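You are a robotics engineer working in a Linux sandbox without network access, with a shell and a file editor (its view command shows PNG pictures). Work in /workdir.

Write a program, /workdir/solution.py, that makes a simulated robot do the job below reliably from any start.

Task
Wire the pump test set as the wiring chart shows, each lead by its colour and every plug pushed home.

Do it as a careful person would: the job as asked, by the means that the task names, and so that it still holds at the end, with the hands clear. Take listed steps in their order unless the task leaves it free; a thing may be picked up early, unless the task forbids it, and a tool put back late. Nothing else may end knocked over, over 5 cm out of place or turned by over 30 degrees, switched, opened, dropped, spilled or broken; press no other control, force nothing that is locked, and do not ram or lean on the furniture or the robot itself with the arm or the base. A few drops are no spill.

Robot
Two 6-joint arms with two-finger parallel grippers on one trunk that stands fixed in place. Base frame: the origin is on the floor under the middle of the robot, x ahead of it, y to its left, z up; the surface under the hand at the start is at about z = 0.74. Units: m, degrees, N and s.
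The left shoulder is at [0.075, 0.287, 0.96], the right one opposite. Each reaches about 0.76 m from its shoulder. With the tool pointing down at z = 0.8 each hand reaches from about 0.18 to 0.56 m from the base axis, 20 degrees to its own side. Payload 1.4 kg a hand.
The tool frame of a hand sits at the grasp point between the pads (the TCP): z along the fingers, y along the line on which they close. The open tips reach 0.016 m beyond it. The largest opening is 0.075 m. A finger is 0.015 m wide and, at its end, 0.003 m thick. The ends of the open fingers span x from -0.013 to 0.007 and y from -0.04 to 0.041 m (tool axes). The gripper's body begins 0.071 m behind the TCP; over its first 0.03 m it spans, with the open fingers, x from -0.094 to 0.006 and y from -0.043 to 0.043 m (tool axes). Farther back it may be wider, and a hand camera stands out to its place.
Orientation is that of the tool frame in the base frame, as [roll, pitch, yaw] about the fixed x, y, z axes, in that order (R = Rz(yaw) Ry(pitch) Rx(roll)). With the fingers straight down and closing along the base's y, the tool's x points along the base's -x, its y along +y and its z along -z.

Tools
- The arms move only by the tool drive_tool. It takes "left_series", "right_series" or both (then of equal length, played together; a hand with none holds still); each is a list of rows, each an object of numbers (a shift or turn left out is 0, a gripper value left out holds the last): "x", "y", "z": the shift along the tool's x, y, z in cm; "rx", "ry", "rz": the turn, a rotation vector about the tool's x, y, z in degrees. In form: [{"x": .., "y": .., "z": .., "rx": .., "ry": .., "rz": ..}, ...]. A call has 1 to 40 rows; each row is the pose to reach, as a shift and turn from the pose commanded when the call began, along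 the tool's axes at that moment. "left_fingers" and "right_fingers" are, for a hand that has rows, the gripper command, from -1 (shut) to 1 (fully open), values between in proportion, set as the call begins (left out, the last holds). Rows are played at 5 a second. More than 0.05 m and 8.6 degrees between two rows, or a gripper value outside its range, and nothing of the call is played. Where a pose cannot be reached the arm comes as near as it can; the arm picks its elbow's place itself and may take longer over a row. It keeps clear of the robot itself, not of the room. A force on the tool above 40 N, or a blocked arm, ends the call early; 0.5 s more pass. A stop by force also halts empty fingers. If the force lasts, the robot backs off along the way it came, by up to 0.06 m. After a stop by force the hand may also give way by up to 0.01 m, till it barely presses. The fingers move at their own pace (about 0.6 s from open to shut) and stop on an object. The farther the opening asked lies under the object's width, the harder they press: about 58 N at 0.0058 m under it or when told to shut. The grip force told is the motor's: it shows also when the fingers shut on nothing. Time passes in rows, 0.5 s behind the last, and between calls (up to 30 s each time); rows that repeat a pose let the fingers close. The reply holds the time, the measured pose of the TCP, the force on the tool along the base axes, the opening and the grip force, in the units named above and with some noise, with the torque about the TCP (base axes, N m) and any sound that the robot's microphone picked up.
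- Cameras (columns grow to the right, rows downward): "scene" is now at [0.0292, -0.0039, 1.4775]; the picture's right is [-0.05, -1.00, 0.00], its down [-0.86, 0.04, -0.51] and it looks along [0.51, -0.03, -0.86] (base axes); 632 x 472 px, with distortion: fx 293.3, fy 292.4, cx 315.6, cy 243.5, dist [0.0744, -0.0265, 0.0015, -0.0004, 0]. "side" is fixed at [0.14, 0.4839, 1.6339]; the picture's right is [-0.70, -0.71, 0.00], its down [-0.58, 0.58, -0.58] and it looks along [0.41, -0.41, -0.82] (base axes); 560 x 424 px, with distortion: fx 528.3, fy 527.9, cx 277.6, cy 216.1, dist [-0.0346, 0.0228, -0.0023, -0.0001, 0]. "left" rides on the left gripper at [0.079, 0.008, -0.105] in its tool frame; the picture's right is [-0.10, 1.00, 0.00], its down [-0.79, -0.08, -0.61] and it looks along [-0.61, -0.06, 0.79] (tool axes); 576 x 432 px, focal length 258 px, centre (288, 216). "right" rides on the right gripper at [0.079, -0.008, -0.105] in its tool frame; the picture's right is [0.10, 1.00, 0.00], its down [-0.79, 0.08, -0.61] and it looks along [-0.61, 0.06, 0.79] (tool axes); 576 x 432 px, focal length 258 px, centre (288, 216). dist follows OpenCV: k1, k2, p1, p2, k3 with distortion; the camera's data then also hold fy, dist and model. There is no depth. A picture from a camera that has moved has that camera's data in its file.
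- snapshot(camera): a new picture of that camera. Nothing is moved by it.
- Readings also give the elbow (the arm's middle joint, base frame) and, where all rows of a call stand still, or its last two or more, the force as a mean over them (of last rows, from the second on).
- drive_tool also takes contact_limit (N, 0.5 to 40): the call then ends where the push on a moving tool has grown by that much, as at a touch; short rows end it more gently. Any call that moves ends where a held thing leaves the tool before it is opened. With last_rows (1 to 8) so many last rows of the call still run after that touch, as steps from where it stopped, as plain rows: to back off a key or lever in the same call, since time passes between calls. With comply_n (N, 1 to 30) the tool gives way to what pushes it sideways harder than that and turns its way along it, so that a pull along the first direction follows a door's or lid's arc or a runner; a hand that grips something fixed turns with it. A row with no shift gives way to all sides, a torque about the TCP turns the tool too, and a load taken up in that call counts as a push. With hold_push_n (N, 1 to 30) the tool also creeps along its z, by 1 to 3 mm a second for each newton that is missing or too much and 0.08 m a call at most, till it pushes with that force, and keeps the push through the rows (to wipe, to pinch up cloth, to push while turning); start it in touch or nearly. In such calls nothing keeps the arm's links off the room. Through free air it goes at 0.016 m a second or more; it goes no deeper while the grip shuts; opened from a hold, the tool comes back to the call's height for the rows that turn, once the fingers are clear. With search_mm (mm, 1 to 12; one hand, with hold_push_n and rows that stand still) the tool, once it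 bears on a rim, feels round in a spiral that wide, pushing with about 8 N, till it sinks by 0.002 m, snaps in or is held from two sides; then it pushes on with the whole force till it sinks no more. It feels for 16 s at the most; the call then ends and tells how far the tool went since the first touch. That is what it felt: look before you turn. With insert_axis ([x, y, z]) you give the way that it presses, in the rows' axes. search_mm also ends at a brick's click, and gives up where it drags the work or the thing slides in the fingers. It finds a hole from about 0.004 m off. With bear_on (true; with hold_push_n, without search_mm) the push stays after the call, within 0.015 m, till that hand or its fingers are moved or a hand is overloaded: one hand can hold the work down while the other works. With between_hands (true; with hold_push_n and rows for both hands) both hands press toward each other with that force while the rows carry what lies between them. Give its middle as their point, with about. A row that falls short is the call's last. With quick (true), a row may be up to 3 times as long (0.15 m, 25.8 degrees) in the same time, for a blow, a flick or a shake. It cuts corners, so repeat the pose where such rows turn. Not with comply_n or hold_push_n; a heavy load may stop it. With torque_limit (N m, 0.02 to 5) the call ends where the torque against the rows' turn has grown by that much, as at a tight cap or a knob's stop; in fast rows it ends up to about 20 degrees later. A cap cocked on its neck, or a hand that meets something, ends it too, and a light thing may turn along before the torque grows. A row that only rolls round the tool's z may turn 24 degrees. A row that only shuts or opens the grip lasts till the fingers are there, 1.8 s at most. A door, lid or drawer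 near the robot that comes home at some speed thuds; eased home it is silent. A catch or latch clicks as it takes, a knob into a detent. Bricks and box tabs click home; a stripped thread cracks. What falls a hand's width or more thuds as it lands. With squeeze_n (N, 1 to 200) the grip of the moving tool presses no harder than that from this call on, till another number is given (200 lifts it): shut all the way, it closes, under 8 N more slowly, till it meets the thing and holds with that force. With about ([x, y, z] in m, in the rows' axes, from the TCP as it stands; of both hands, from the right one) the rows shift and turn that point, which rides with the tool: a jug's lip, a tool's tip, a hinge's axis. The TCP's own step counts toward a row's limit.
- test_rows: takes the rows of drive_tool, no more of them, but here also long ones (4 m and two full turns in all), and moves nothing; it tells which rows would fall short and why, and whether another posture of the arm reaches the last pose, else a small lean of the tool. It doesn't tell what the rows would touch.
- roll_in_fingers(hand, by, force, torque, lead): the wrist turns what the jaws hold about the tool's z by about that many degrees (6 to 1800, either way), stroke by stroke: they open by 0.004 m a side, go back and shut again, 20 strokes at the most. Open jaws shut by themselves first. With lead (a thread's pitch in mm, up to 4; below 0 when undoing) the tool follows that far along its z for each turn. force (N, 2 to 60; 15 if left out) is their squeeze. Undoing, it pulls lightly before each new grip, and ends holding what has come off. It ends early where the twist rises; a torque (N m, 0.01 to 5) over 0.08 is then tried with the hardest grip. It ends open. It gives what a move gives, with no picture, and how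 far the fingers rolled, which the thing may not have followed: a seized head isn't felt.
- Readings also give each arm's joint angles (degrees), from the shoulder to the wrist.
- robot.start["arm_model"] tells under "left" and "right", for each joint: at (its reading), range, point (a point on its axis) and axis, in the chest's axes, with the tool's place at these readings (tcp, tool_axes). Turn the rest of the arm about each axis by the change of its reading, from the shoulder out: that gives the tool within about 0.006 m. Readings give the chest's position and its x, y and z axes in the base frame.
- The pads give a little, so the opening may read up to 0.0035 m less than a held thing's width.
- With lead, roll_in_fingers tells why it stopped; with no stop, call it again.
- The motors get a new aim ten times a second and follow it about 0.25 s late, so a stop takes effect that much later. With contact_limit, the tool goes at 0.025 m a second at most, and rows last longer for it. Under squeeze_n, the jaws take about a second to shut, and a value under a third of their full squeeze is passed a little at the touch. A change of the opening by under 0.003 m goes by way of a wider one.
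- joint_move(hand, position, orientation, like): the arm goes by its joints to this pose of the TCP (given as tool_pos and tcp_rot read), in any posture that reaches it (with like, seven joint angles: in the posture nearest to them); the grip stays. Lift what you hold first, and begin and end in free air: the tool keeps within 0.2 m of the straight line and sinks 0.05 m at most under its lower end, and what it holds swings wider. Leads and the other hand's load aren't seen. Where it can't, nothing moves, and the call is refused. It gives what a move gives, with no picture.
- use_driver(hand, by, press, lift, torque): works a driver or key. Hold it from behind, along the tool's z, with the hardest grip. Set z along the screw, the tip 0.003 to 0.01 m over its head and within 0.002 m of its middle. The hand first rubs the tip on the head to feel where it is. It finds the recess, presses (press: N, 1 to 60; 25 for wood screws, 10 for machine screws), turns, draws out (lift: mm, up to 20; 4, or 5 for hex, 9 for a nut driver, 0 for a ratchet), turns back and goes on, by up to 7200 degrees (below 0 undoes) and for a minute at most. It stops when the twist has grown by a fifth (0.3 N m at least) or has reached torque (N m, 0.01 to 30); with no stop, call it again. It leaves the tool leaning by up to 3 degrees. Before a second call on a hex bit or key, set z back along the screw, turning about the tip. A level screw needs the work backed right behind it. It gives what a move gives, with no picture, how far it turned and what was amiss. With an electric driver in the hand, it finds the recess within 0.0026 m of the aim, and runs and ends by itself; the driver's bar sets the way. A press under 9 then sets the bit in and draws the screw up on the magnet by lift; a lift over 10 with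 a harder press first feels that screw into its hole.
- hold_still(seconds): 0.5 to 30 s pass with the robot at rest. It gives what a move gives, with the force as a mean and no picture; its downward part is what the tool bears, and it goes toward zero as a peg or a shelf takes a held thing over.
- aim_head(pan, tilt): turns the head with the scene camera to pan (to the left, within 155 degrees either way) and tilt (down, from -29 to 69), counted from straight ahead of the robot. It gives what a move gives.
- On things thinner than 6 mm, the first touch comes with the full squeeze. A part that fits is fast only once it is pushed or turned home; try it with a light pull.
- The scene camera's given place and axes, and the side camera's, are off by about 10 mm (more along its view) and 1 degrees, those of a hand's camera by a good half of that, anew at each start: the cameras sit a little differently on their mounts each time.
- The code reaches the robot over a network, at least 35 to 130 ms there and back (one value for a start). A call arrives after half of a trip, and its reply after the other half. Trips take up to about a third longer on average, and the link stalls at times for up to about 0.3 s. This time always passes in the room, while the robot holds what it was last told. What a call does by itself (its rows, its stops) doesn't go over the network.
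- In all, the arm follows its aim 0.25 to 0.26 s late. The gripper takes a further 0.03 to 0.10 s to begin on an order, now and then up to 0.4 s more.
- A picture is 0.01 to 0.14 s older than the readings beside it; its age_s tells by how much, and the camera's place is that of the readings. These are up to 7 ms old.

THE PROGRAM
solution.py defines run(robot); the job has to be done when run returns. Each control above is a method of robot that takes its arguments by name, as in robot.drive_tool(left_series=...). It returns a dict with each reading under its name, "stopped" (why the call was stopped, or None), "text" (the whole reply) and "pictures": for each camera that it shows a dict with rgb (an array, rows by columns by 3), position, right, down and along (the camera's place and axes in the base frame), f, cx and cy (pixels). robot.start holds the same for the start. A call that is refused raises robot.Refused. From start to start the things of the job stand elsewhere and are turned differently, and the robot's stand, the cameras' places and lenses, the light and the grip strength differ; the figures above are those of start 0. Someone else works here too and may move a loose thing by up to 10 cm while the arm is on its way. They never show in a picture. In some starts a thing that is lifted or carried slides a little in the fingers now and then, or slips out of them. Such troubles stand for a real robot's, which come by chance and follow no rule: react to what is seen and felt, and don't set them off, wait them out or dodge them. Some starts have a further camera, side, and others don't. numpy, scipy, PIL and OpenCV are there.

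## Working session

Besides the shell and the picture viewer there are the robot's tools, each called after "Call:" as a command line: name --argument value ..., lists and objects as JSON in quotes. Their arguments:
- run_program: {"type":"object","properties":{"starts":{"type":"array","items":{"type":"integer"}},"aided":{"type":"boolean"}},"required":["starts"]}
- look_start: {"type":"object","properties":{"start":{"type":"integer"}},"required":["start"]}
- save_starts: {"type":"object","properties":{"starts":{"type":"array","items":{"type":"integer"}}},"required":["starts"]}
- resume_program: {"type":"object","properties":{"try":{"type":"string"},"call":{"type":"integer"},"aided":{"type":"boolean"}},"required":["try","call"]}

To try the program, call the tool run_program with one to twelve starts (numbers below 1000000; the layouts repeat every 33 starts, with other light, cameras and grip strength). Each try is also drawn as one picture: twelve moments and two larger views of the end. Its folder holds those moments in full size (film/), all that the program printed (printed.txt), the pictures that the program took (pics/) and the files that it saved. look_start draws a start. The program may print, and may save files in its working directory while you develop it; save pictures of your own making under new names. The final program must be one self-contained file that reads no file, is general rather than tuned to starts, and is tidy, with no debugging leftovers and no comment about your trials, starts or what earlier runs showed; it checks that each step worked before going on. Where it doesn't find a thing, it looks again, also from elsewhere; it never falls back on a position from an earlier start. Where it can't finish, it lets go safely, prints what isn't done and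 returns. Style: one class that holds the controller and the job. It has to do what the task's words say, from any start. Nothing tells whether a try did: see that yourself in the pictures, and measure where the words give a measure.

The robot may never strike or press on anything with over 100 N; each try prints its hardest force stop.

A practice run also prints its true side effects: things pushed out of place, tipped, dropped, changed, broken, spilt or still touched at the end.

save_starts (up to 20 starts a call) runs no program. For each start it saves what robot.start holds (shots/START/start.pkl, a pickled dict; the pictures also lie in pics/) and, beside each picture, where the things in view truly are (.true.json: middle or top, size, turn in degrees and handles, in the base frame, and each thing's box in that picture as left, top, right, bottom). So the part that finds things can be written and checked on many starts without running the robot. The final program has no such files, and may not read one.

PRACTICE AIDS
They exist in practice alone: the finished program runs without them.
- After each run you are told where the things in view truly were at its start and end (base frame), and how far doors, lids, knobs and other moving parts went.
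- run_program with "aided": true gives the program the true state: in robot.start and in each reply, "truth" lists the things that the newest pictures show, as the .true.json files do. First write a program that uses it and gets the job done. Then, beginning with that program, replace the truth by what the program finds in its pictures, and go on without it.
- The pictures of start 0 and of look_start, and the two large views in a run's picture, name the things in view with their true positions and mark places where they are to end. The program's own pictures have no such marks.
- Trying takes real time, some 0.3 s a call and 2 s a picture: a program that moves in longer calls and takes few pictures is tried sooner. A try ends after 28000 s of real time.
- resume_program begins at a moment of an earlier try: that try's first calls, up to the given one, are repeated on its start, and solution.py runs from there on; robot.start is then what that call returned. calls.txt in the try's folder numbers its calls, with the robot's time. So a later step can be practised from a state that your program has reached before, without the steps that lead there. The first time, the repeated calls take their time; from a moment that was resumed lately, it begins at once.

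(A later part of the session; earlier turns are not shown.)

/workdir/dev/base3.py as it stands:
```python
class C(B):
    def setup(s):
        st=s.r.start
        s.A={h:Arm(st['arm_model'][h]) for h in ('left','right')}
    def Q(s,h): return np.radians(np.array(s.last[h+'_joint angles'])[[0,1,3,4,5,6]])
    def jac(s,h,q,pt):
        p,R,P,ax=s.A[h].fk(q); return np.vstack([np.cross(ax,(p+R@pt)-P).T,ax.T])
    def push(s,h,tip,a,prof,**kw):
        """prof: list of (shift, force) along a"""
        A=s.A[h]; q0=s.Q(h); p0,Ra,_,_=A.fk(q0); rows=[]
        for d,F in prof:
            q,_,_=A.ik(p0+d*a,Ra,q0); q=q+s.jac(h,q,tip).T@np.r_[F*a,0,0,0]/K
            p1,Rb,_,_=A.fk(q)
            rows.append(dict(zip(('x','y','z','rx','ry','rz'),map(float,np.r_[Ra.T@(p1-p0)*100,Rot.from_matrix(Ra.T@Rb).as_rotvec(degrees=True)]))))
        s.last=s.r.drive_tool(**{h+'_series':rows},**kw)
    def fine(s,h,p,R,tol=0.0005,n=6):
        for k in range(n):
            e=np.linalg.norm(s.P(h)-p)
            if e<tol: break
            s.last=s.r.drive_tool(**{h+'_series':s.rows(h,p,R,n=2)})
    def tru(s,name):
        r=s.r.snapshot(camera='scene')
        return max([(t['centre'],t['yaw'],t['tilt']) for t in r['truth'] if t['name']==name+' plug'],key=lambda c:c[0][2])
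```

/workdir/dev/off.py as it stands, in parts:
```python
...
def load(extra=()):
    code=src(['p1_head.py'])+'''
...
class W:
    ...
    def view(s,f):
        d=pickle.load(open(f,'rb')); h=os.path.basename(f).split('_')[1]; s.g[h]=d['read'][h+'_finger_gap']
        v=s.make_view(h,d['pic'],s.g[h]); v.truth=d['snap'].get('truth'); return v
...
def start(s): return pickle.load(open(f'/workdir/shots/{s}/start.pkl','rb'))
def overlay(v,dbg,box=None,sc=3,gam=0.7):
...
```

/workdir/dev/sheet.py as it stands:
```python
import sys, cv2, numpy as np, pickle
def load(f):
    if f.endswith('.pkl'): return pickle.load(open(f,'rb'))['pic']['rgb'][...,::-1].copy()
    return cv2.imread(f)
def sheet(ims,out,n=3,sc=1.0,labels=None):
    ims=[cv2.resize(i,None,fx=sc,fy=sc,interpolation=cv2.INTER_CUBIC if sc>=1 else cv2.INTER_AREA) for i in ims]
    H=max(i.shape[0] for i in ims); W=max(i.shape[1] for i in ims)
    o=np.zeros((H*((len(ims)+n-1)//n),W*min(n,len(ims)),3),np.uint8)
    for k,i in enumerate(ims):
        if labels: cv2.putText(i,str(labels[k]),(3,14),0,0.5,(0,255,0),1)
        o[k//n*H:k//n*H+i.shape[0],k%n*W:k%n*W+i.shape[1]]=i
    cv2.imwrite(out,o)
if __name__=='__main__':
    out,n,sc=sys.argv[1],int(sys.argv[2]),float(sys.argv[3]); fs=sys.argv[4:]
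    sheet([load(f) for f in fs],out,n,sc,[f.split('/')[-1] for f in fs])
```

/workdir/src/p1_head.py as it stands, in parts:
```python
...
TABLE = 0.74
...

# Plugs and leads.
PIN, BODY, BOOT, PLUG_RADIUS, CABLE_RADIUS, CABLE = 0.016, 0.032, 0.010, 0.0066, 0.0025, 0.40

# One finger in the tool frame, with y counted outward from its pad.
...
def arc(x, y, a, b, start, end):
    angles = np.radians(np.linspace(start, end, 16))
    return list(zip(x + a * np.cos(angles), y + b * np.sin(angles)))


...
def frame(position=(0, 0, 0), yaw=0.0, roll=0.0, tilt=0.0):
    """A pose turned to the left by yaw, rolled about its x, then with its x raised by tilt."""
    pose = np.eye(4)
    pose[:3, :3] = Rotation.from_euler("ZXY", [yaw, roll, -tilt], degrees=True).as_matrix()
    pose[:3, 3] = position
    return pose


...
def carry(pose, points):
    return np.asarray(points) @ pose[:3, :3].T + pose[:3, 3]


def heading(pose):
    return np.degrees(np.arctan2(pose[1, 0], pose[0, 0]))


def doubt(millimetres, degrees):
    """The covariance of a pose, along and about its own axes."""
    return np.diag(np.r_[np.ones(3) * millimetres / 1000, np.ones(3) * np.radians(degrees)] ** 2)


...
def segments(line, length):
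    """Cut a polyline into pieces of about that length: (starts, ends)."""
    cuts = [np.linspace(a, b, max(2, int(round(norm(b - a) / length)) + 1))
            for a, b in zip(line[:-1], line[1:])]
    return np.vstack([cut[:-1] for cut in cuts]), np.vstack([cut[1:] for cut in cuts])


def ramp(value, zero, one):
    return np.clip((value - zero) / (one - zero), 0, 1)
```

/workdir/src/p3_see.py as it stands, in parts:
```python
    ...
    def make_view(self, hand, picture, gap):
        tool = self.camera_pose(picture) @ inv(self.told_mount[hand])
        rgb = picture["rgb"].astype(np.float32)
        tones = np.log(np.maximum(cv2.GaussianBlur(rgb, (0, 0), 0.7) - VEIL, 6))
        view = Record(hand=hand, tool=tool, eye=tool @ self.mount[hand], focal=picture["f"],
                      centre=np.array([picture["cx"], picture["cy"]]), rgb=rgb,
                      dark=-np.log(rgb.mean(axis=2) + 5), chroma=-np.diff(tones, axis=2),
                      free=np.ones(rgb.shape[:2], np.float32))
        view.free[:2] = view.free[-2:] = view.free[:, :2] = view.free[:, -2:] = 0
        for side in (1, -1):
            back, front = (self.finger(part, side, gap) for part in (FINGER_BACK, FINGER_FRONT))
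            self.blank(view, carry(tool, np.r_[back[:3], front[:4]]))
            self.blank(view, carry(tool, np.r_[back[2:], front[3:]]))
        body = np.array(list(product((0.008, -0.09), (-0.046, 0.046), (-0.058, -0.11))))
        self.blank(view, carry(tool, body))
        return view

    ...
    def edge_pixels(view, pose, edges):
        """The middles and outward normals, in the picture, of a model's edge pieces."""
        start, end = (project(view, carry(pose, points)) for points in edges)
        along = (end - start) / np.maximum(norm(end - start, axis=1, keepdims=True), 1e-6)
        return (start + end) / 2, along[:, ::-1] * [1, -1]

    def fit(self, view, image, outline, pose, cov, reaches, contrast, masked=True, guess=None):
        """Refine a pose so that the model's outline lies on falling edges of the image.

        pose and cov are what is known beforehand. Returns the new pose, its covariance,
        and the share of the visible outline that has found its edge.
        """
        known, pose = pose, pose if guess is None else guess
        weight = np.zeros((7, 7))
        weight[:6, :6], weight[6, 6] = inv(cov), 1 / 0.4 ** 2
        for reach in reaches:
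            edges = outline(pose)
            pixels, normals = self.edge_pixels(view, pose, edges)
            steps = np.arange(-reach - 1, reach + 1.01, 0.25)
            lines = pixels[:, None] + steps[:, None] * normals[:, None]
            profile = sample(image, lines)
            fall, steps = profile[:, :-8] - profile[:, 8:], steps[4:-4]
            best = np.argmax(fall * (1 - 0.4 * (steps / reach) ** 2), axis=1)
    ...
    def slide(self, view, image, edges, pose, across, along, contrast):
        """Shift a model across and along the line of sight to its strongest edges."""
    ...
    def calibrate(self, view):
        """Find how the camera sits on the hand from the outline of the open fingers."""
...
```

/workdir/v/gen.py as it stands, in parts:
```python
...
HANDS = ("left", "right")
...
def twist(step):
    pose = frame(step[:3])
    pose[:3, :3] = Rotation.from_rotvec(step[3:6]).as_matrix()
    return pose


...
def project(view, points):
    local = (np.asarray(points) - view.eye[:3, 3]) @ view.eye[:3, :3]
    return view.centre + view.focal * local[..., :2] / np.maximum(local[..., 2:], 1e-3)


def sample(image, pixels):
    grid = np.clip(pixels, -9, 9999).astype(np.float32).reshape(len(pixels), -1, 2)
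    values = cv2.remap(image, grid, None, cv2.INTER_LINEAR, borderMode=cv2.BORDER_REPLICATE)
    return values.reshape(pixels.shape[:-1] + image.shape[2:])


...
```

View /workdir/v/a.png

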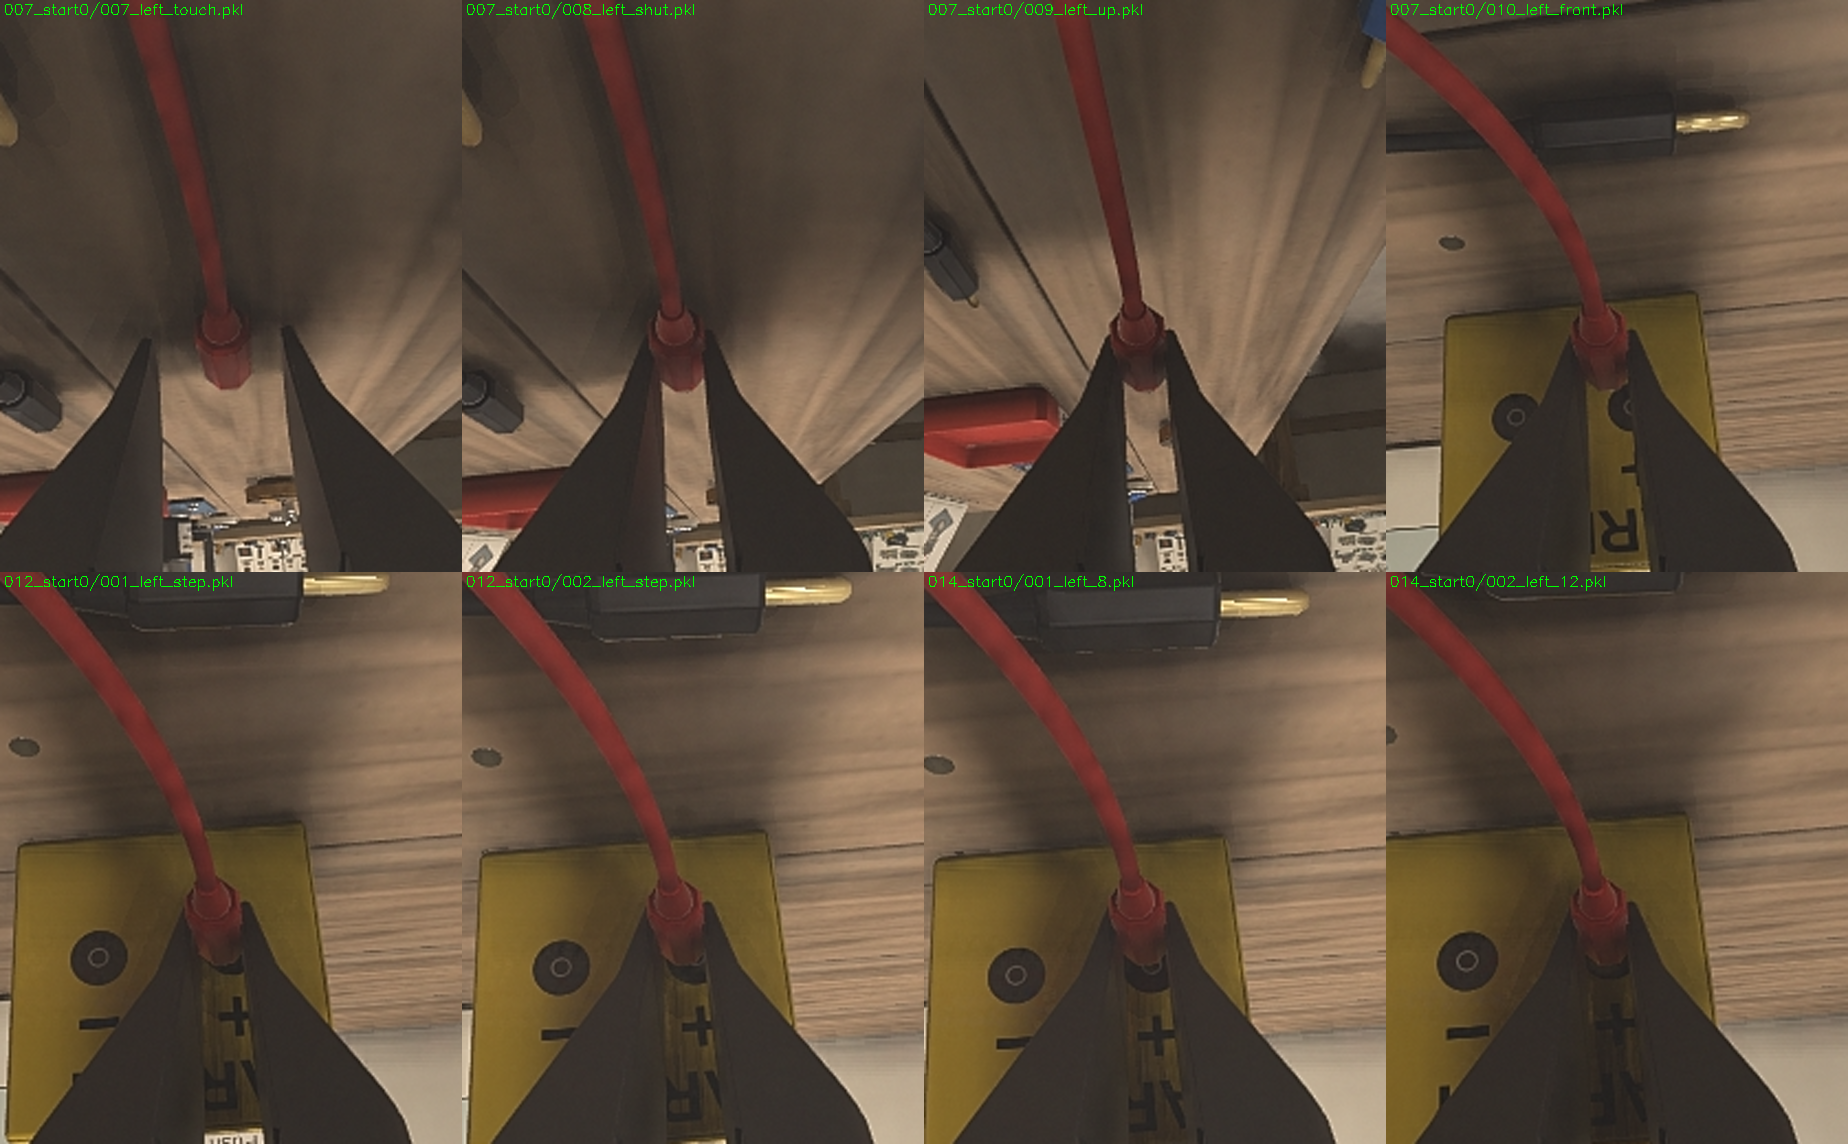

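```bash
cd /workdir; cat > dev/v2.py <<'E'
import sys; sys.path.insert(0,'dev')
from off import *
globals().update(load())
col=sys.argv[1]; kind=sys.argv[2]
U=dict(black=-126,brown=26)[col]; u=np.array([np.cos(np.radians(U)),np.sin(np.radians(U))])
ims=[]
for s in range(11):
    w=W(start(s))
    for f in sorted(glob.glob(f'runs/017_start{s}/*{kind}_{col}*'))[:1]:
        v=w.view(f)
        gx,gy=np.meshgrid(np.arange(.22,.45,.005),np.arange(-.45,.45,.005)); P=np.stack([gx,gy,0*gx+.74],2); px=project(v,P); ok=sample(v.free,px)>.9
        wood=np.median(sample(v.chroma,px)[ok],0); d=cv2.GaussianBlur(v.chroma,(0,0),1.0)-wood
        al=d@u; sl=(slice(40,230),slice(220,360))
        g=lambda x:cv2.cvtColor(np.clip(x*255,0,255).astype(np.uint8),cv2.COLOR_GRAY2BGR)[sl]
        th=cv2.morphologyEx(cv2.GaussianBlur(v.dark,(0,0),.8),cv2.MORPH_TOPHAT,np.ones((1,35)))
        ims.append(np.hstack([np.clip((v.rgb[...,::-1]/255)**.7*270,0,255).astype(np.uint8)[sl],g(al/.4+.3),g(th/.6)]))
sheet(ims,'v/a.png',3,1.5)
E
python3 dev/v2.py black hover
```

```text
(no output)
```

View /workdir/v/a.png

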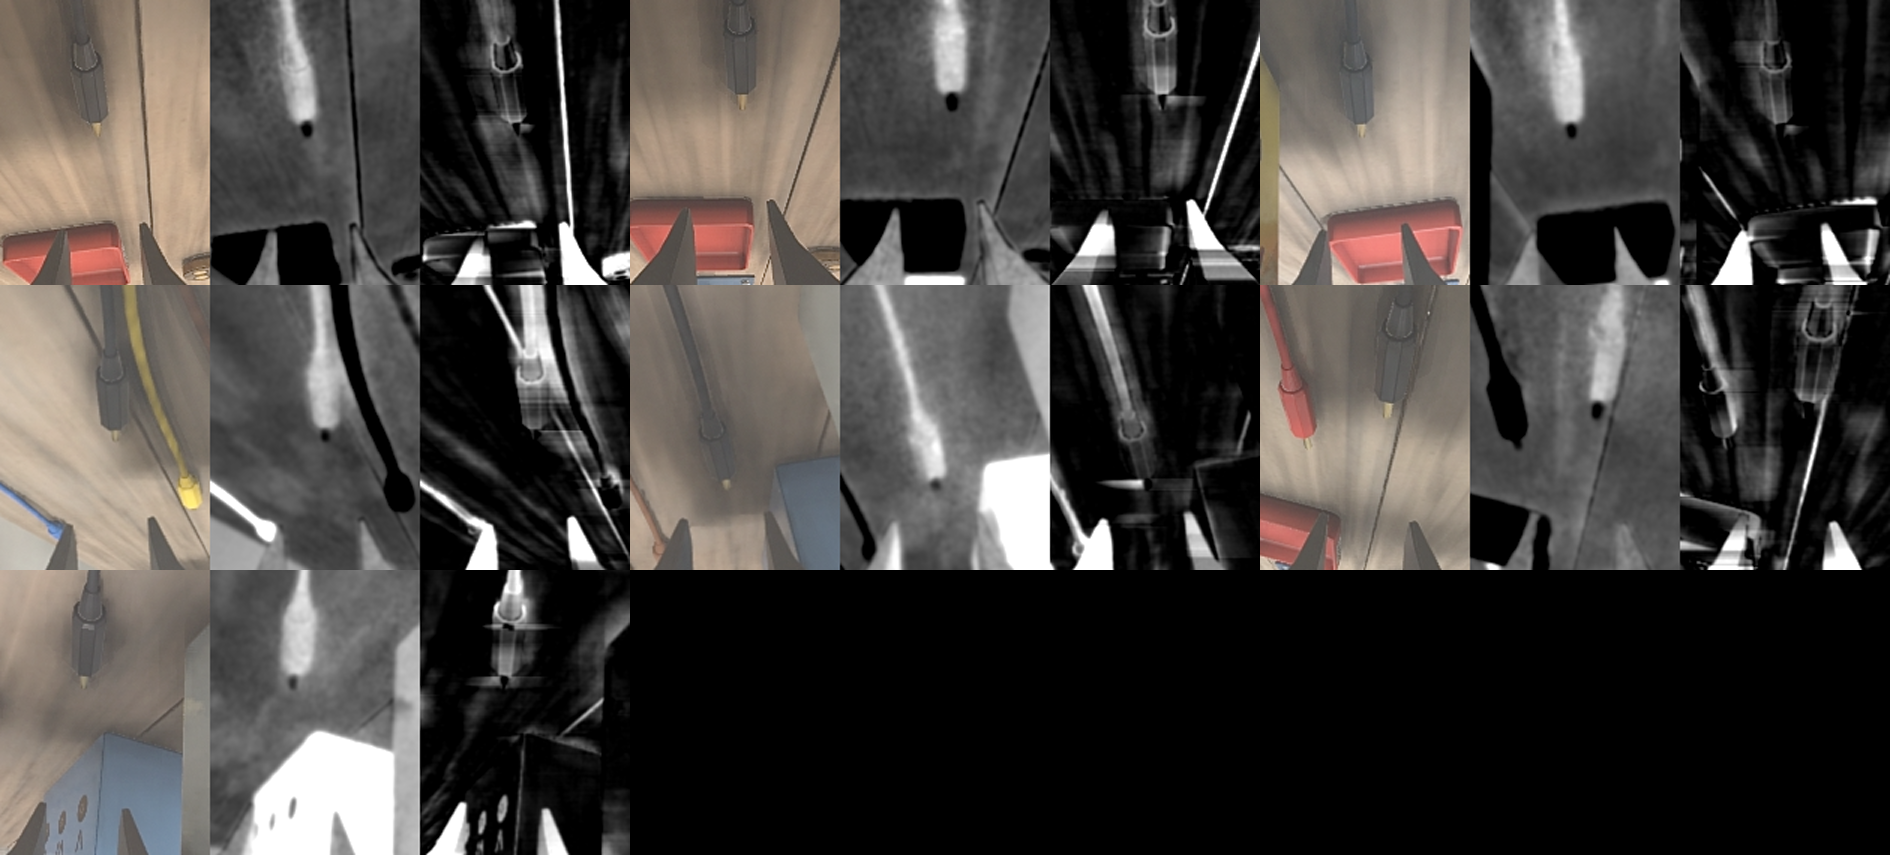

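```bash
cd /workdir; python3 - <<'E'
import re
p='src/p1_head.py'; s=open(p).read()
s=s.replace('''# Plugs and leads.
PIN, BODY, BOOT, PLUG_RADIUS, CABLE_RADIUS, CABLE = 0.016, 0.032, 0.010, 0.0066, 0.0025, 0.40
''','''# A plug: its pin, and its body, boot and cable as cones of (x, radius) to (x, radius).
PIN, BODY, PLUG_RADIUS = 0.016, 0.032, 0.0063
CONES = (((0, PLUG_RADIUS), (-BODY, PLUG_RADIUS)), ((-BODY, 0.0047), (-0.043, 0.003)),
         ((-0.043, 0.0024), (-0.05, 0.0024)), ((-0.05, 0.0024), (-0.056, 0.0024)))

# How each colour differs from the bench in log(R/G), log(G/B): direction and strength.
TINTS = {"red": (-3, 0.9), "black": (-126, 0.25), "brown": (26, 0.28), "blue": (-133, 0.9),
         "yellow": (89, 0.95)}
VEIL = 20
''')
open(p,'w').write(s)
E
sed -i 's/^VEIL=20$//' dev/off.py
cat > src/p4_plugs.py <<'E'

    # ------------------------------------------------------------------ plugs

    @staticmethod
    def bench_grid(step):
        return np.mgrid[0.2:0.56:step, -0.56:0.56:step, TABLE + PLUG_RADIUS:1:1].reshape(3, -1).T

    def tint(self, view, colour):
        """How much each pixel has a lead's colour: 0 on the bench, about 1 on the lead."""
        if view.wood is None:
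            pixels = project(view, self.bench_grid(0.02))[None]
            view.wood = np.median(sample(view.chroma, pixels)[sample(view.free, pixels) > 0.9], axis=0)
        angle, strength = TINTS[colour]
        axes = frame(yaw=angle)[:2, :2].astype(np.float32) / strength
        along, across = np.moveaxis((view.chroma - view.wood) @ axes, 2, 0)
        too_strong = ramp(cv2.dilate(along, np.ones((5, 5))), 2.1, 2.7)
        stray = np.maximum(np.abs(across) - 0.2, 0)
        return (np.clip(along - 1.5 * stray, 0, 1.3) * (1 - too_strong)).astype(np.float32)

    @staticmethod
    def plug_outline(view, pose):
        """The edge pieces of a plug's outline as this view would show it."""
        circle = np.array(arc(0, 0, 1, 1, 0, 337.5))
        rims, shapes = [], []
        for cone in CONES:
            points = np.vstack([np.c_[np.full(16, x), circle * radius] for x, radius in cone])
            pixels = project(view, carry(pose, points)).astype(np.float32)
            order = cv2.convexHull(pixels, returnPoints=False)[:, 0]
            rims.append(segments(points[np.r_[order, order[0]]], 0.0025))
            shapes.append(pixels[order])
        edges = [np.vstack(part) for part in zip(*rims[:-1])]
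        pixels, normals = W.edge_pixels(view, pose, edges)
        shown = [all(cv2.pointPolygonTest(shape, spot, False) < 0 for shape in shapes)
                 for spot in map(tuple, pixels + 0.3 * normals)]
        return edges[0][shown], edges[1][shown]

    def fit_plug(self, view, tint, pose, cov, guess=None):
        return self.fit(view, tint, lambda pose: self.plug_outline(view, pose), pose, cov,
                        (4, 3, 2.5, 2), 0.2, guess=guess, swell=0.8)

    def thick_spots(self, view, tint):
        """Places on the bench where the colour lies wider than a cable and no wider than a plug."""
        places = self.bench_grid(0.002)
        pixels = project(view, places)
        usable = sample(view.free, pixels.reshape(-1, 20, 2)).ravel() > 0.9
        usable &= norm(places - view.eye[:3, 3], axis=1) < 0.33
        places, pixels, spots = places[usable], pixels[usable], []
        scale = view.focal / ((places - view.eye[:3, 3]) @ view.eye[:3, 2])
        circle = np.array(arc(0, 0, 1, 1, 0, 337.5)) * scale[:, None, None]
        keep = np.flatnonzero(tint[pixels[:, 1].astype(int), pixels[:, 0].astype(int)] > 0.4)[:30000]
        if not len(keep):
            return spots
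        inner, outer = (np.minimum(sample(tint, pixels[keep, None] + circle[keep] * radius), 1)
                        for radius in (0.004, 0.016))
        scores = np.sort(inner)[:, :8].mean(axis=1) - np.sort(outer)[:, 6]
        while scores.max() > 0.25 and len(spots) < 5:
            spots.append(places[keep[np.argmax(scores)]])
            scores[norm(places[keep] - spots[-1], axis=1) < 0.024] = 0
        return spots

    def find_plugs(self, view, colour):
        """The loose plugs of a colour that a view shows, the clearest first."""
        tint, plugs = self.tint(view, colour), []
        for spot in self.thick_spots(view, tint):
            poses = [frame(spot, yaw) @ frame((BODY / 2, 0, 0)) for yaw in range(0, 360, 15)]
            tries = [self.slide(view, tint, self.plug_outline(view, pose), pose, 0.012, 0, 0.5)
                     for pose in poses]
            pose = max(tries, key=lambda item: item[0])[1]
            eye = view.eye[:3, 3]
            pose[:3, 3] = eye + (pose[:3, 3] - eye) * (spot[2] - eye[2]) / (pose[2, 3] - eye[2])
            pose, cov, share = self.fit_plug(view, tint, pose, doubt((12, 12, 8), (1, 3, 15)))
            pixels, normals = self.edge_pixels(view, pose, self.plug_outline(view, pose))
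            lines = pixels[:, None] + [[-2], [2]] * normals[:, None]
            inside, outside = sample(tint, lines).T
            clear = np.mean(ramp(inside - outside, 0, 0.45) * sample(view.free, lines)[:, 1])
            plugs.append(Record(colour=colour, pose=pose, cov=cov, share=share, clear=clear,dbg=self.debug))
        return sorted(plugs, key=lambda plug: -plug.clear)
E
python3 - <<'E'
p='/workdir/src/p3_see.py'; s=open(p).read()
s=s.replace("def fit(self, view, image, outline, pose, cov, reaches, contrast, masked=True, guess=None):","def fit(self, view, image, outline, pose, cov, reaches, contrast, masked=True, guess=None,\n            swell=0.4):")
s=s.replace("1 / 0.4 ** 2","1 / swell ** 2")
s=s.replace("free=np.ones(rgb.shape[:2], np.float32))","free=np.ones(rgb.shape[:2], np.float32), wood=None)")
open(p,'w').write(s)
E
cat > dev/t5.py <<'E'
import sys; sys.path.insert(0,'dev')
from off import *
globals().update(load(['p4_plugs.py']))
rec=[]; ims=[]
for s in map(int,sys.argv[1:]):
    w=W(start(s)); fs=sorted(glob.glob(f'runs/017_start{s}/*_face*'))
    for f in fs[:2]: w.calibrate(w.view(f))
    T={}
    for f in sorted(glob.glob(f'runs/017_start{s}/*.pkl')):
        for t in pickle.load(open(f,'rb'))['snap'].get('truth') or []:
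            if t['name'].endswith(' plug'): T[t['name'],round(t['centre'][1],1)>0]=t
    t0=time.time()
    for f in sorted(glob.glob(f'runs/017_start{s}/*.pkl')):
        if 'shut' in f or 'face' in f: continue
        v=w.view(f)
        for c in TINTS:
            for p in w.find_plugs(v,c):
                cen=carry(p.pose,[-.013,0,0]); t=min([t for (n,_),t in T.items() if n==c+' plug'],key=lambda t:norm(cen-t['centre']))
                dy=(heading(p.pose)-(t['yaw']%180+(90 if t['centre'][1]>0 else -90))+90)%180-90
                flip=(p.pose[1,0]>0)!=(t['centre'][1]>0)
                rec.append(dict(s=s,f=f,c=c,err=cen-t['centre'],dy=dy,flip=flip,share=p.share,clear=p.clear,pose=p.pose,truth=t['centre'],eye=v.eye,tool=v.tool,hand=v.hand,swell=p.dbg[5],dist=norm(cen-v.eye[:3,3]),im=overlay(v,p.dbg,sc=2)))
    print(s,time.time()-t0)
pickle.dump(rec,open(f'v/plugs{sys.argv[1]}.pickle','wb'))
E
(OMP_NUM_THREADS=1 python3 dev/t5.py 0 1 2 3 4 & OMP_NUM_THREADS=1 python3 dev/t5.py 5 6 7 8 9 10; wait) 2>&1 | tail -20
```

```text
0 22.25314974784851
1 32.87272667884827
2 22.706981420516968
3 25.327868461608887
4 23.614378690719604
5 20.797016859054565
6 38.47301244735718
7 21.833885431289673
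8 19.949829816818237
9 29.81996774673462
10 27.517215490341187
```

```bash
cd /workdir; cat > dev/t6.py <<'E'
import sys; sys.path.insert(0,'dev')
from off import *
from numpy.linalg import norm
rec=sum([pickle.load(open(f,'rb')) for f in glob.glob('v/plugs*.pickle')],[])
good=[r for r in rec if norm(r['err'][:2])<0.045 and abs(r['dy'])<20 and not r['flip']]; bad=[r for r in rec if not any(r is g for g in good)]
print(len(good),len(bad))
for c in ('red','black','brown','blue','yellow'):
    g=[r for r in good if r['c']==c]; b=[r for r in bad if r['c']==c]
    print(c,len(g),np.percentile([r['clear'] for r in g],[0,5,25,50,90]),np.percentile([r['share'] for r in g],[0,5,25,50,90]),len(b),np.sort([r['clear'] for r in b])[-8:].round(2))
print(np.percentile([r['err']*1000 for r in good],[0,5,25,50,75,95,100],axis=0), np.percentile([r['dy'] for r in good],[0,5,25,50,75,95,100]),np.percentile([r['swell'] for r in good],[0,5,25,50,75,95,100]))
bad.sort(key=lambda r:-r['clear']); good.sort(key=lambda r:r['clear'])
L=bad[:30]+good[:20]
sheet([r['im'][:170,:180] for r in L],'v/a.png',10,1,[f"{r['s']}{r['c'][:3]} {r['clear']:.2f} {r['share']:.2f}" for r in L])
E
python3 dev/t6.py
```

```text
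619 987
red 120 [0.3796 0.6057 0.9222 0.9906 1.    ] [0.6071 0.7035 0.8214 0.8947 1.    ] 125 [0.78 0.8  0.81 0.87 0.88 0.96 1.   1.  ]
black 94 [0.146  0.427  0.7144 0.8295 0.9689] [0.2679 0.4908 0.625  0.7431 0.9381] 484 [0.8  0.81 0.85 0.86 0.88 0.89 0.89 0.89]
brown 120 [0.384  0.6402 0.9181 0.9735 1.    ] [0.3529 0.6479 0.7927 0.875  0.9618] 50 [0.69 0.7  0.71 0.73 0.76 0.77 0.88 0.94]
blue 124 [0.3709 0.7651 0.9737 0.9973 1.    ] [0.3871 0.7307 0.8571 0.9279 1.    ] 148 [0.55 0.6  0.61 0.61 0.63 0.89 0.89 0.95]
yellow 161 [0.3381 0.5297 0.9281 0.9763 1.    ] [0.3269 0.4643 0.7843 0.8727 0.9608] 180 [0.79 0.83 0.87 0.9  0.94 0.95 0.97 0.97]
[[-21.4678 -44.3149  -9.9944]
 [-13.5187 -22.4427  -7.2429]
 [ -5.2792  -7.9898  -4.0835]
 [ -0.0255  -0.8732  -1.9397]
 [  4.5172   5.5549   0.1046]
 [ 10.4779  15.0162   2.9482]
 [ 17.6102  39.3513   8.8278]] [-10.119   -3.8483  -1.8242  -0.027    1.9667   4.3733  17.1663] [-1.3733 -0.8853 -0.1422  0.082   0.2874  0.683   1.3092]
```

View /workdir/v/a.png

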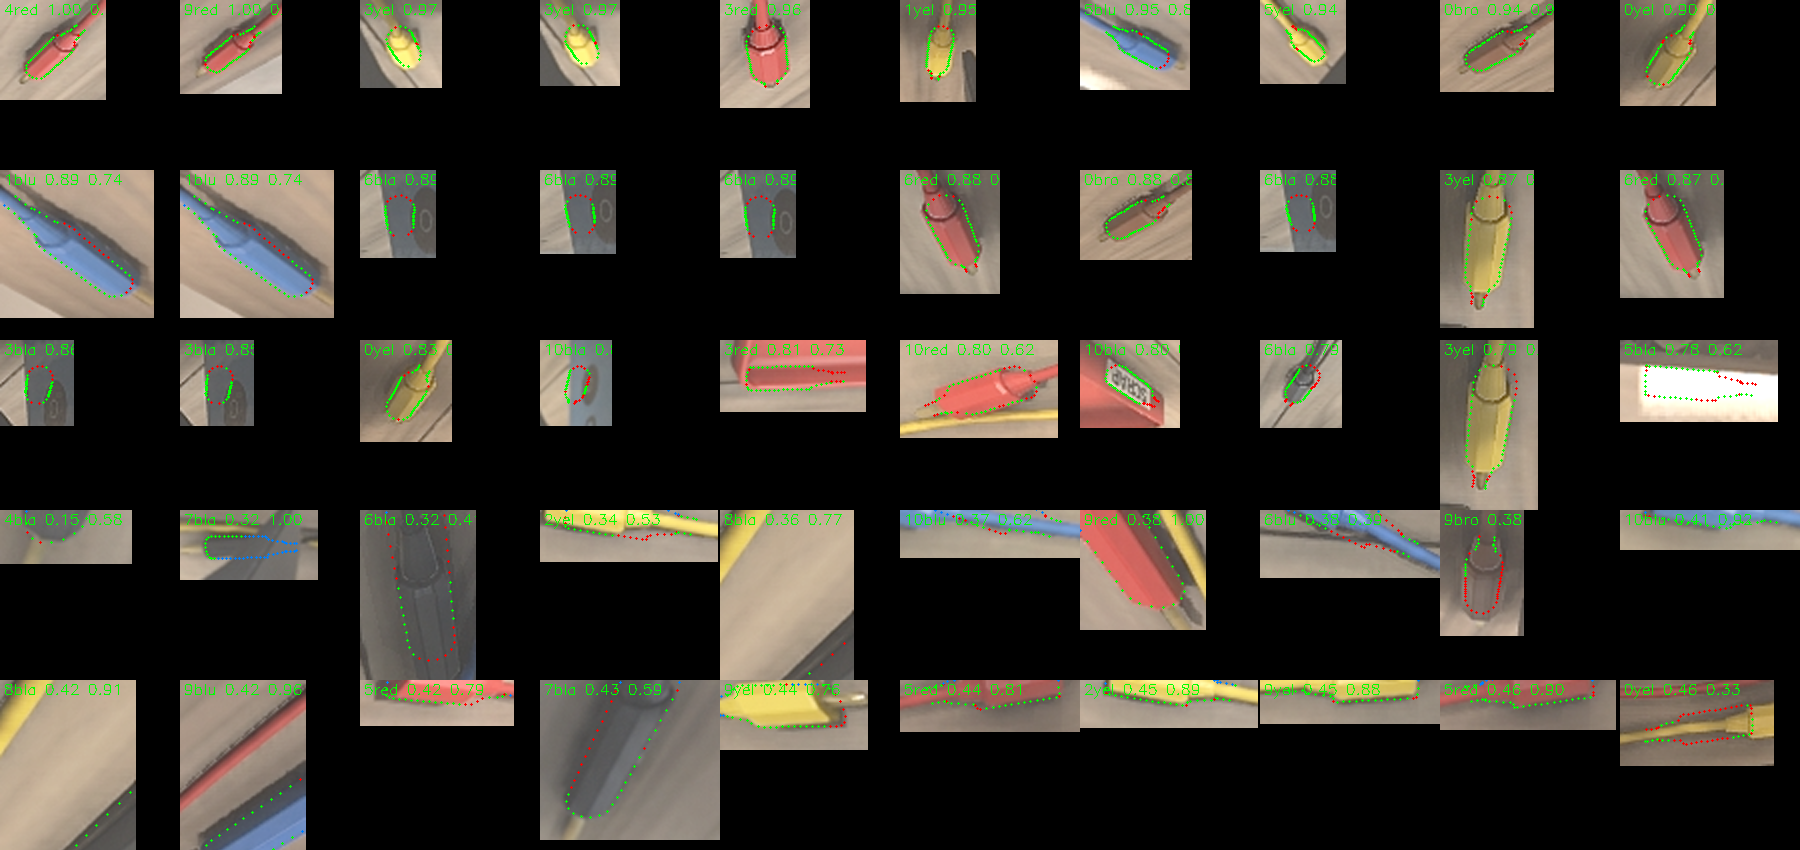

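```bash
cd /workdir; cat > dev/t7.py <<'E'
import sys; sys.path.insert(0,'dev')
from off import *
globals().update(load(['p4_plugs.py']))
exec(open('dev/base3.py').read().split('class C')[0]) if False else None
from scipy.optimize import least_squares
rec=sum([pickle.load(open(f,'rb')) for f in glob.glob('v/plugs*.pickle')],[])
RS,boxes=pickle.load(open('v/rs.pickle','rb'))
class Arm:
    def __init__(s,m):
        keep=[i for i,a in enumerate(m['axis']) if norm(a)>0.5]
        s.at=np.radians(np.array(m['at'])[keep]); s.rng=np.array(m['range'])[keep]
        s.pt=np.array(m['point'])[keep]+(0,0,.96); s.ax=np.array(m['axis'])[keep]; s.ax/=norm(s.ax,axis=1)[:,None]
        s.T=frame(np.array(m['tcp'])+(0,0,.96)); s.T[:3,:3]=Rotation.from_matrix(np.array(m['tool_axes']).T).as_matrix()
    def fk(s,q):
        T=np.eye(4)
        for i in range(6): T=T@frame(s.pt[i])@twist(np.r_[0,0,0,s.ax[i]*(q[i]-s.at[i])])@frame(-s.pt[i])
        return T@s.T
for s in range(11):
    st=start(s)
    for h in HANDS:
        A=Arm(st['arm_model'][h])
        if s==0: print(A.rng,A.pt,A.ax,A.T[:3,3])
        g=[r for r in rec if r['s']==s and r['hand']==h and norm(r['err'][:2])<0.045 and abs(r['dy'])<12 and not r['flip'] and r['clear']>.8 and 'low' not in r['f']]
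        Q={}
        for r in g:
            if r['f'] not in Q: Q[r['f']]=np.radians(np.array(pickle.load(open(r['f'],'rb'))['read'][h+'_joint angles'])[[0,1,3,4,5,6]])
        def res(x,prior=True):
            C={f:A.fk(q+x[:6])@inv(A.fk(q)) for f,q in Q.items()}; out=[]
            for r in g:
                eye=C[r['f']]@r['eye']; cen=carry(C[r['f']]@r['pose'],[-.013,0,0]); e=eye[:3,3]
                a=(cen-e)/norm(cen-e); d=r['truth']-e; out.append((d-a*(a@d))*1000)
            out=np.array(out)
            return np.r_[out.ravel()/1.5,x/np.radians(2)] if prior else out
        x=least_squares(res,np.zeros(6),loss='soft_l1').x
        e0,e1=norm(res(0*x,0),axis=1),norm(res(x,0),axis=1); hv=np.array(['hover' in r['f'] for r in g])
        print(s,h[0],len(g),np.degrees(x).round(1),f'before {np.mean(e0):.1f} after {np.mean(e1):.1f} max {e1.max():.1f}', 'hover',e0[hv].round(0),e1[hv].round(0))
E
python3 dev/t7.py
```

```text
[[-148.  173.]
 [ -88.  118.]
 [   2.  175.]
 [ -88.   88.]
 [   2.  178.]
 [-118.  118.]] [[0.06   0.3    0.9191]
 [0.075  0.2867 0.96  ]
 [0.1176 0.2491 1.2178]
 [0.3031 0.0854 1.2667]
 [0.3329 0.0591 1.1929]
 [0.3034 0.0852 1.1574]] [[ 0.      0.     -1.    ]
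 [ 0.6618  0.7497  0.    ]
 [ 0.6618  0.7497  0.    ]
 [ 0.6618  0.7497  0.    ]
 [ 0.7497 -0.6618  0.0028]
 [-0.0039 -0.0001  1.    ]] [0.26   0.0854 1.0263]
0 l 25 [-0.3  2.5 -3.   2.8  0.2 -0.9] before 8.2 after 2.8 max 5.8 hover [18. 17. 17. 17. 17.  3.  3.] [1. 3. 3. 1. 1. 0. 0.]
[[-148.  173.]
 [ -88.  118.]
 [   2.  175.]
 [ -88.   88.]
 [   2.  178.]
 [-118.  118.]] [[ 0.06   -0.3     0.9191]
 [ 0.0777 -0.2906  0.96  ]
 [ 0.121  -0.2676  1.2194]
 [ 0.3426 -0.1501  1.2454]
 [ 0.3774 -0.1317  1.1713]
 [ 0.3424 -0.1501  1.1361]] [[ 0.      0.      1.    ]
 [-0.4685  0.8835  0.    ]
 [-0.4685  0.8835  0.    ]
 [-0.4685  0.8835  0.    ]
 [-0.8835 -0.4685  0.0021]
 [-0.0034  0.0019 -1.    ]] [ 0.2979 -0.1499  1.0053]
0 r 18 [ 0.7  0.2 -0.4  0.1  1.  -1.8] before 5.7 after 0.9 max 2.7 hover [] []
1 l 29 [ 0.2  1.3 -1.4  1.   1.3  3.3] before 7.9 after 1.7 max 4.3 hover [11. 11. 16. 16. 10. 11. 10.  8.  8.] [2. 2. 2. 2. 2. 2. 2. 1. 2.]
1 r 21 [ 1.8 -1.6  2.7 -4.6  2.6  3.3] before 17.0 after 6.1 max 16.3 hover [19. 19. 14. 13.] [3. 3. 7. 7.]
2 l 19 [-1.7  1.3 -0.7  0.9 -1.3  0.5] before 8.1 after 2.7 max 5.8 hover [16. 19. 20.  5.  5.] [4. 1. 1. 2. 2.]
2 r 16 [ 0.3  0.4 -0.3  1.2  0.9 -0.2] before 9.4 after 3.7 max 6.9 hover [5. 8. 5. 6.] [3. 1. 1. 1.]
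3 l 20 [-0.8  1.8 -1.7  0.8 -1.5  1.8] before 9.0 after 2.0 max 4.0 hover [13. 13. 11. 10. 10. 10.] [2. 2. 1. 2. 2. 2.]
3 r 22 [-0.3  0.3  0.2 -0.2 -0.6  2.1] before 5.7 after 2.4 max 7.5 hover [ 5.  5. 10. 10.  6.  6.] [2. 2. 2. 2. 3. 2.]
4 l 22 [ 0.2  1.2 -0.2 -1.8  0.3  4.2] before 13.7 after 3.5 max 9.6 hover [14. 14. 19. 19.] [4. 4. 6. 6.]
4 r 19 [ 0.8  0.3  0.3 -1.   1.4 -2. ] before 6.1 after 1.4 max 3.1 hover [2. 2. 2. 2. 0. 0.] [1. 0. 3. 3. 2. 1.]
5 l 17 [-0.2 -1.7  0.2  2.9  0.5 -1.5] before 15.0 after 2.8 max 7.6 hover [] []
5 r 18 [-0.8  1.8 -1.9  1.1 -1.9  0.5] before 6.7 after 1.2 max 3.2 hover [3. 3. 4. 4. 7. 7.] [1. 1. 1. 0. 1. 1.]
6 l 20 [ 0.9 -0.7  1.5 -2.6  1.4 -2.9] before 10.2 after 2.0 max 3.7 hover [8. 8. 5. 4.] [1. 1. 1. 0.]
6 r 28 [ 0.5  0.6  0.1 -1.4  0.8  2.8] before 7.6 after 2.1 max 8.7 hover [ 2.  2.  3.  3.  6.  6.  3. 10. 10.  9.  9. 13. 13.] [1. 1. 1. 1. 3. 3. 2. 1. 1. 2. 2. 2. 1.]
7 l 23 [-0.6  0.7 -0.5  0.2 -1.2 -0.1] before 3.8 after 1.5 max 3.3 hover [7. 3. 3. 4. 4. 2. 2.] [3. 1. 1. 1. 1. 0. 0.]
7 r 20 [ 0.5 -0.2  0.6 -2.   0.9 -0.1] before 9.5 after 2.7 max 10.6 hover [6. 6.] [0. 0.]
8 l 25 [-0.5  1.3 -0.7 -0.3 -1.5 -1.1] before 6.0 after 1.5 max 4.0 hover [5. 8. 8. 6. 5.] [3. 4. 4. 1. 0.]
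8 r 23 [ 0.1  0.6  0.1 -1.3 -1.   0. ] before 6.3 after 1.7 max 4.1 hover [2. 2. 3. 3. 2. 2. 2. 2.] [1. 1. 2. 2. 0. 2. 2. 2.]
9 l 16 [-0.9 -0.5  0.6  0.8 -0.6  0.4] before 8.7 after 1.8 max 3.8 hover [] []
9 r 22 [ 0.   2.6 -2.2  2.   2.3 -0.8] before 13.8 after 2.6 max 6.6 hover [ 9. 15. 12. 12. 21. 19.  4.  9.  7.  7.] [3. 1. 1. 1. 3. 1. 4. 2. 1. 1.]
10 l 20 [ 1.4  0.3 -0.3  0.6  3.3 -2.1] before 12.8 after 1.9 max 4.1 hover [ 1.  0. 20.] [4. 3. 3.]
10 r 22 [ 0.5  1.  -0.9  0.5  0.4 -2.3] before 4.1 after 1.6 max 3.2 hover [5. 1. 1. 1. 0.] [2. 2. 2. 2. 0.]
```

```bash
cd /workdir; python3 - <<'E'
import pickle,glob,json,numpy as np
st=pickle.load(open('shots/0/start.pkl','rb')); print([k for k in st]); print(st['chest position'],st['chest axes'])
zs=[];ch=[]
for s in range(33):
    try:
        st=pickle.load(open(f'shots/{s}/start.pkl','rb'))
    except Exception as e: print(s,e); continue
    ch.append(st['chest position']+st['chest axes'][0]); 
    t=json.load(open(glob.glob(f'shots/{s}/pics/*scene.true.json')[0])) if glob.glob(f'shots/{s}/pics/*scene.true.json') else None
    if s==0: print(glob.glob(f'shots/{s}/*'),glob.glob(f'shots/{s}/pics/*'), str(t)[:600])
print(np.min(ch,0),np.max(ch,0))
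E
cat runs/007_start0/printed.txt | cut -c1-220 | head -30
```

```text
['stopped', 'text', 'time_s', 'left_tool_pos', 'left_tcp_rot', 'left_force', 'left_wrist_torque', 'left_finger_gap', 'left_finger_force', 'left_joint angles', 'left_elbow', 'right_tool_pos', 'right_tcp_rot', 'right_force', 'right_wrist_torque', 'right_finger_gap', 'right_finger_force', 'right_joint angles', 'right_elbow', 'chest position', 'chest axes', 'head pan, tilt', 'pictures', 'arm_model']
[0.0001, -0.0002, 0.9602] [[1.0, -0.0004, 0.0], [0.0004, 1.0, 0.0], [0.0, 0.0, 1.0]]
['shots/0/start.pkl', 'shots/0/pics'] ['shots/0/pics/000_scene.png', 'shots/0/pics/000_left.json', 'shots/0/pics/000_left.png', 'shots/0/pics/000_side.true.json', 'shots/0/pics/000_scene.json', 'shots/0/pics/000_scene.true.json', 'shots/0/pics/000_right.true.json', 'shots/0/pics/000_right.png', 'shots/0/pics/000_left.true.json', 'shots/0/pics/000_side.json', 'shots/0/pics/000_right.json', 'shots/0/pics/000_side.png'] {'time_s': 0.0, 'things': [{'name': 'blue patch lead', 'centre': [0.295, -0.019, 0.743], 'corners': [[0.295, -0.219, 0.746], [0.295, -0.219, 0.746], [0.296, 0.181, 0.746], [0.296, 0.181, 0.746]], 'top_z': 0.746, 'box': [241, 292, 394, 300]}, {'name': 'blue plug', 'centre': [0.296, 0.209, 0.746], 'size': [0.014, 0.014, 0.058], 'yaw': 0.0, 'tilt': 90, 'foot_top_z': [0.737, 0.756], 'box': [219, 297, 241, 302]}, {'name': 'blue plug', 'centre': [0.295, -0.247, 0.746], 'size': [0.014, 0.014, 0.058], 'yaw': 0.0, 'tilt': 90, 'foot_top_z': [0.737, 0.756], 'box': [394, 290, 416, 296]}, {'name': 'red pat
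[-2.000e-04 -2.000e-04  9.598e-01  1.000e+00 -4.000e-04  0.000e+00] [2.000e-04 3.000e-04 9.603e-01 1.000e+00 0.000e+00 0.000e+00]
go right [ 0.25 -0.4   1.  ] -> [ 0.2477 -0.3994  1.0017] [-179.5, -0.5, 179.9] [0.0, 0.3, 0.2] 0.0752 None [] 2.4
go left [0.356 0.258 0.86 ] -> [0.3548 0.2569 0.8614] [-179.7, 34.8, -90.0] [0.4, -1.1, 0.2] 0.0334 None [] 5.7
go left [0.356 0.258 0.8  ] -> [0.359  0.2568 0.8005] [-179.8, 35.1, -89.9] [-1.0, -0.3, 0.8] 0.0334 None [] 6.9
go left [0.356 0.255 0.775] -> [0.3575 0.2579 0.7733] [179.8, 35.1, -90.0] [-1.3, 1.4, 1.3] 0.0334 None [] 7.8
rel left [0.3569, 0.2576, 0.7692] [179.9, 35.1, -90.1] F [0.1, 0.3, 0.8] gap 0.0334 0.0 None 9.0 []
rel left [0.3559, 0.2576, 0.7638] [179.8, 35.1, -90.2] F [-0.9, -0.2, 0.4] gap 0.0334 0.0 None 10.1 []
rel left [0.3566, 0.2579, 0.7594] [179.9, 35.1, -90.0] F [0.2, -0.4, 0.7] gap 0.0334 0.0 None 11.3 []
rel left [0.3563, 0.258, 0.7568] [-180.0, 35.1, -90.0] F [-0.8, 0.3, 3.2] gap 0.0333 0.0 None 12.5 []
rel left [0.3568, 0.2578, 0.7562] [-179.8, 35.1, -89.9] F [-1.9, -0.4, 7.1] gap 0.0333 0.0 None 13.6 []
rel left [0.3572, 0.2579, 0.7557] [-179.8, 35.4, -90.1] F [-3.9, -0.5, 10.2] gap 0.0332 0.1 None 14.8 []
rel left [0.3574, 0.2579, 0.7555] [-179.7, 35.7, -90.3] F [-4.6, -0.7, 13.9] gap 0.033 0.0 None 16.0 []
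rel left [0.3519, 0.2586, 0.7653] [178.9, 35.7, -91.0] F [3.8, -1.2, -2.5] gap 0.0332 0.0 None 16.8 []
rel left [0.3559, 0.2579, 0.7569] [180.0, 35.5, -90.3] F [-0.4, -0.8, 0.9] gap 0.0332 0.1 stopped in row 6 (left hand): the force on the tool changed by as much as was asked; the commanded pose now lies on the row's line
rel left [0.3557, 0.258, 0.7571] [179.7, 35.2, -90.2] F [-0.4, -1.0, 0.2] gap 0.0121 58.3 None 19.5 []
rel left [0.3541, 0.2588, 0.8069] [179.1, 35.3, -90.4] F [1.4, -1.4, -2.0] gap 0.0117 58.1 None 20.5 []
[([0.355, 0.267, 0.796], -1.0, 90), ([0.344, -0.184, 0.746], -2.0, 90)]
go left [0.45  0.287 0.8  ] -> [0.4483 0.2855 0.8005] [-179.7, 35.3, -179.9] [-2.3, -0.4, 0.6] 0.0117 None [] 23.8
[([0.455, 0.285, 0.787], -95.0, 88), ([0.336, -0.079, 0.746], 5.0, 90)]
```

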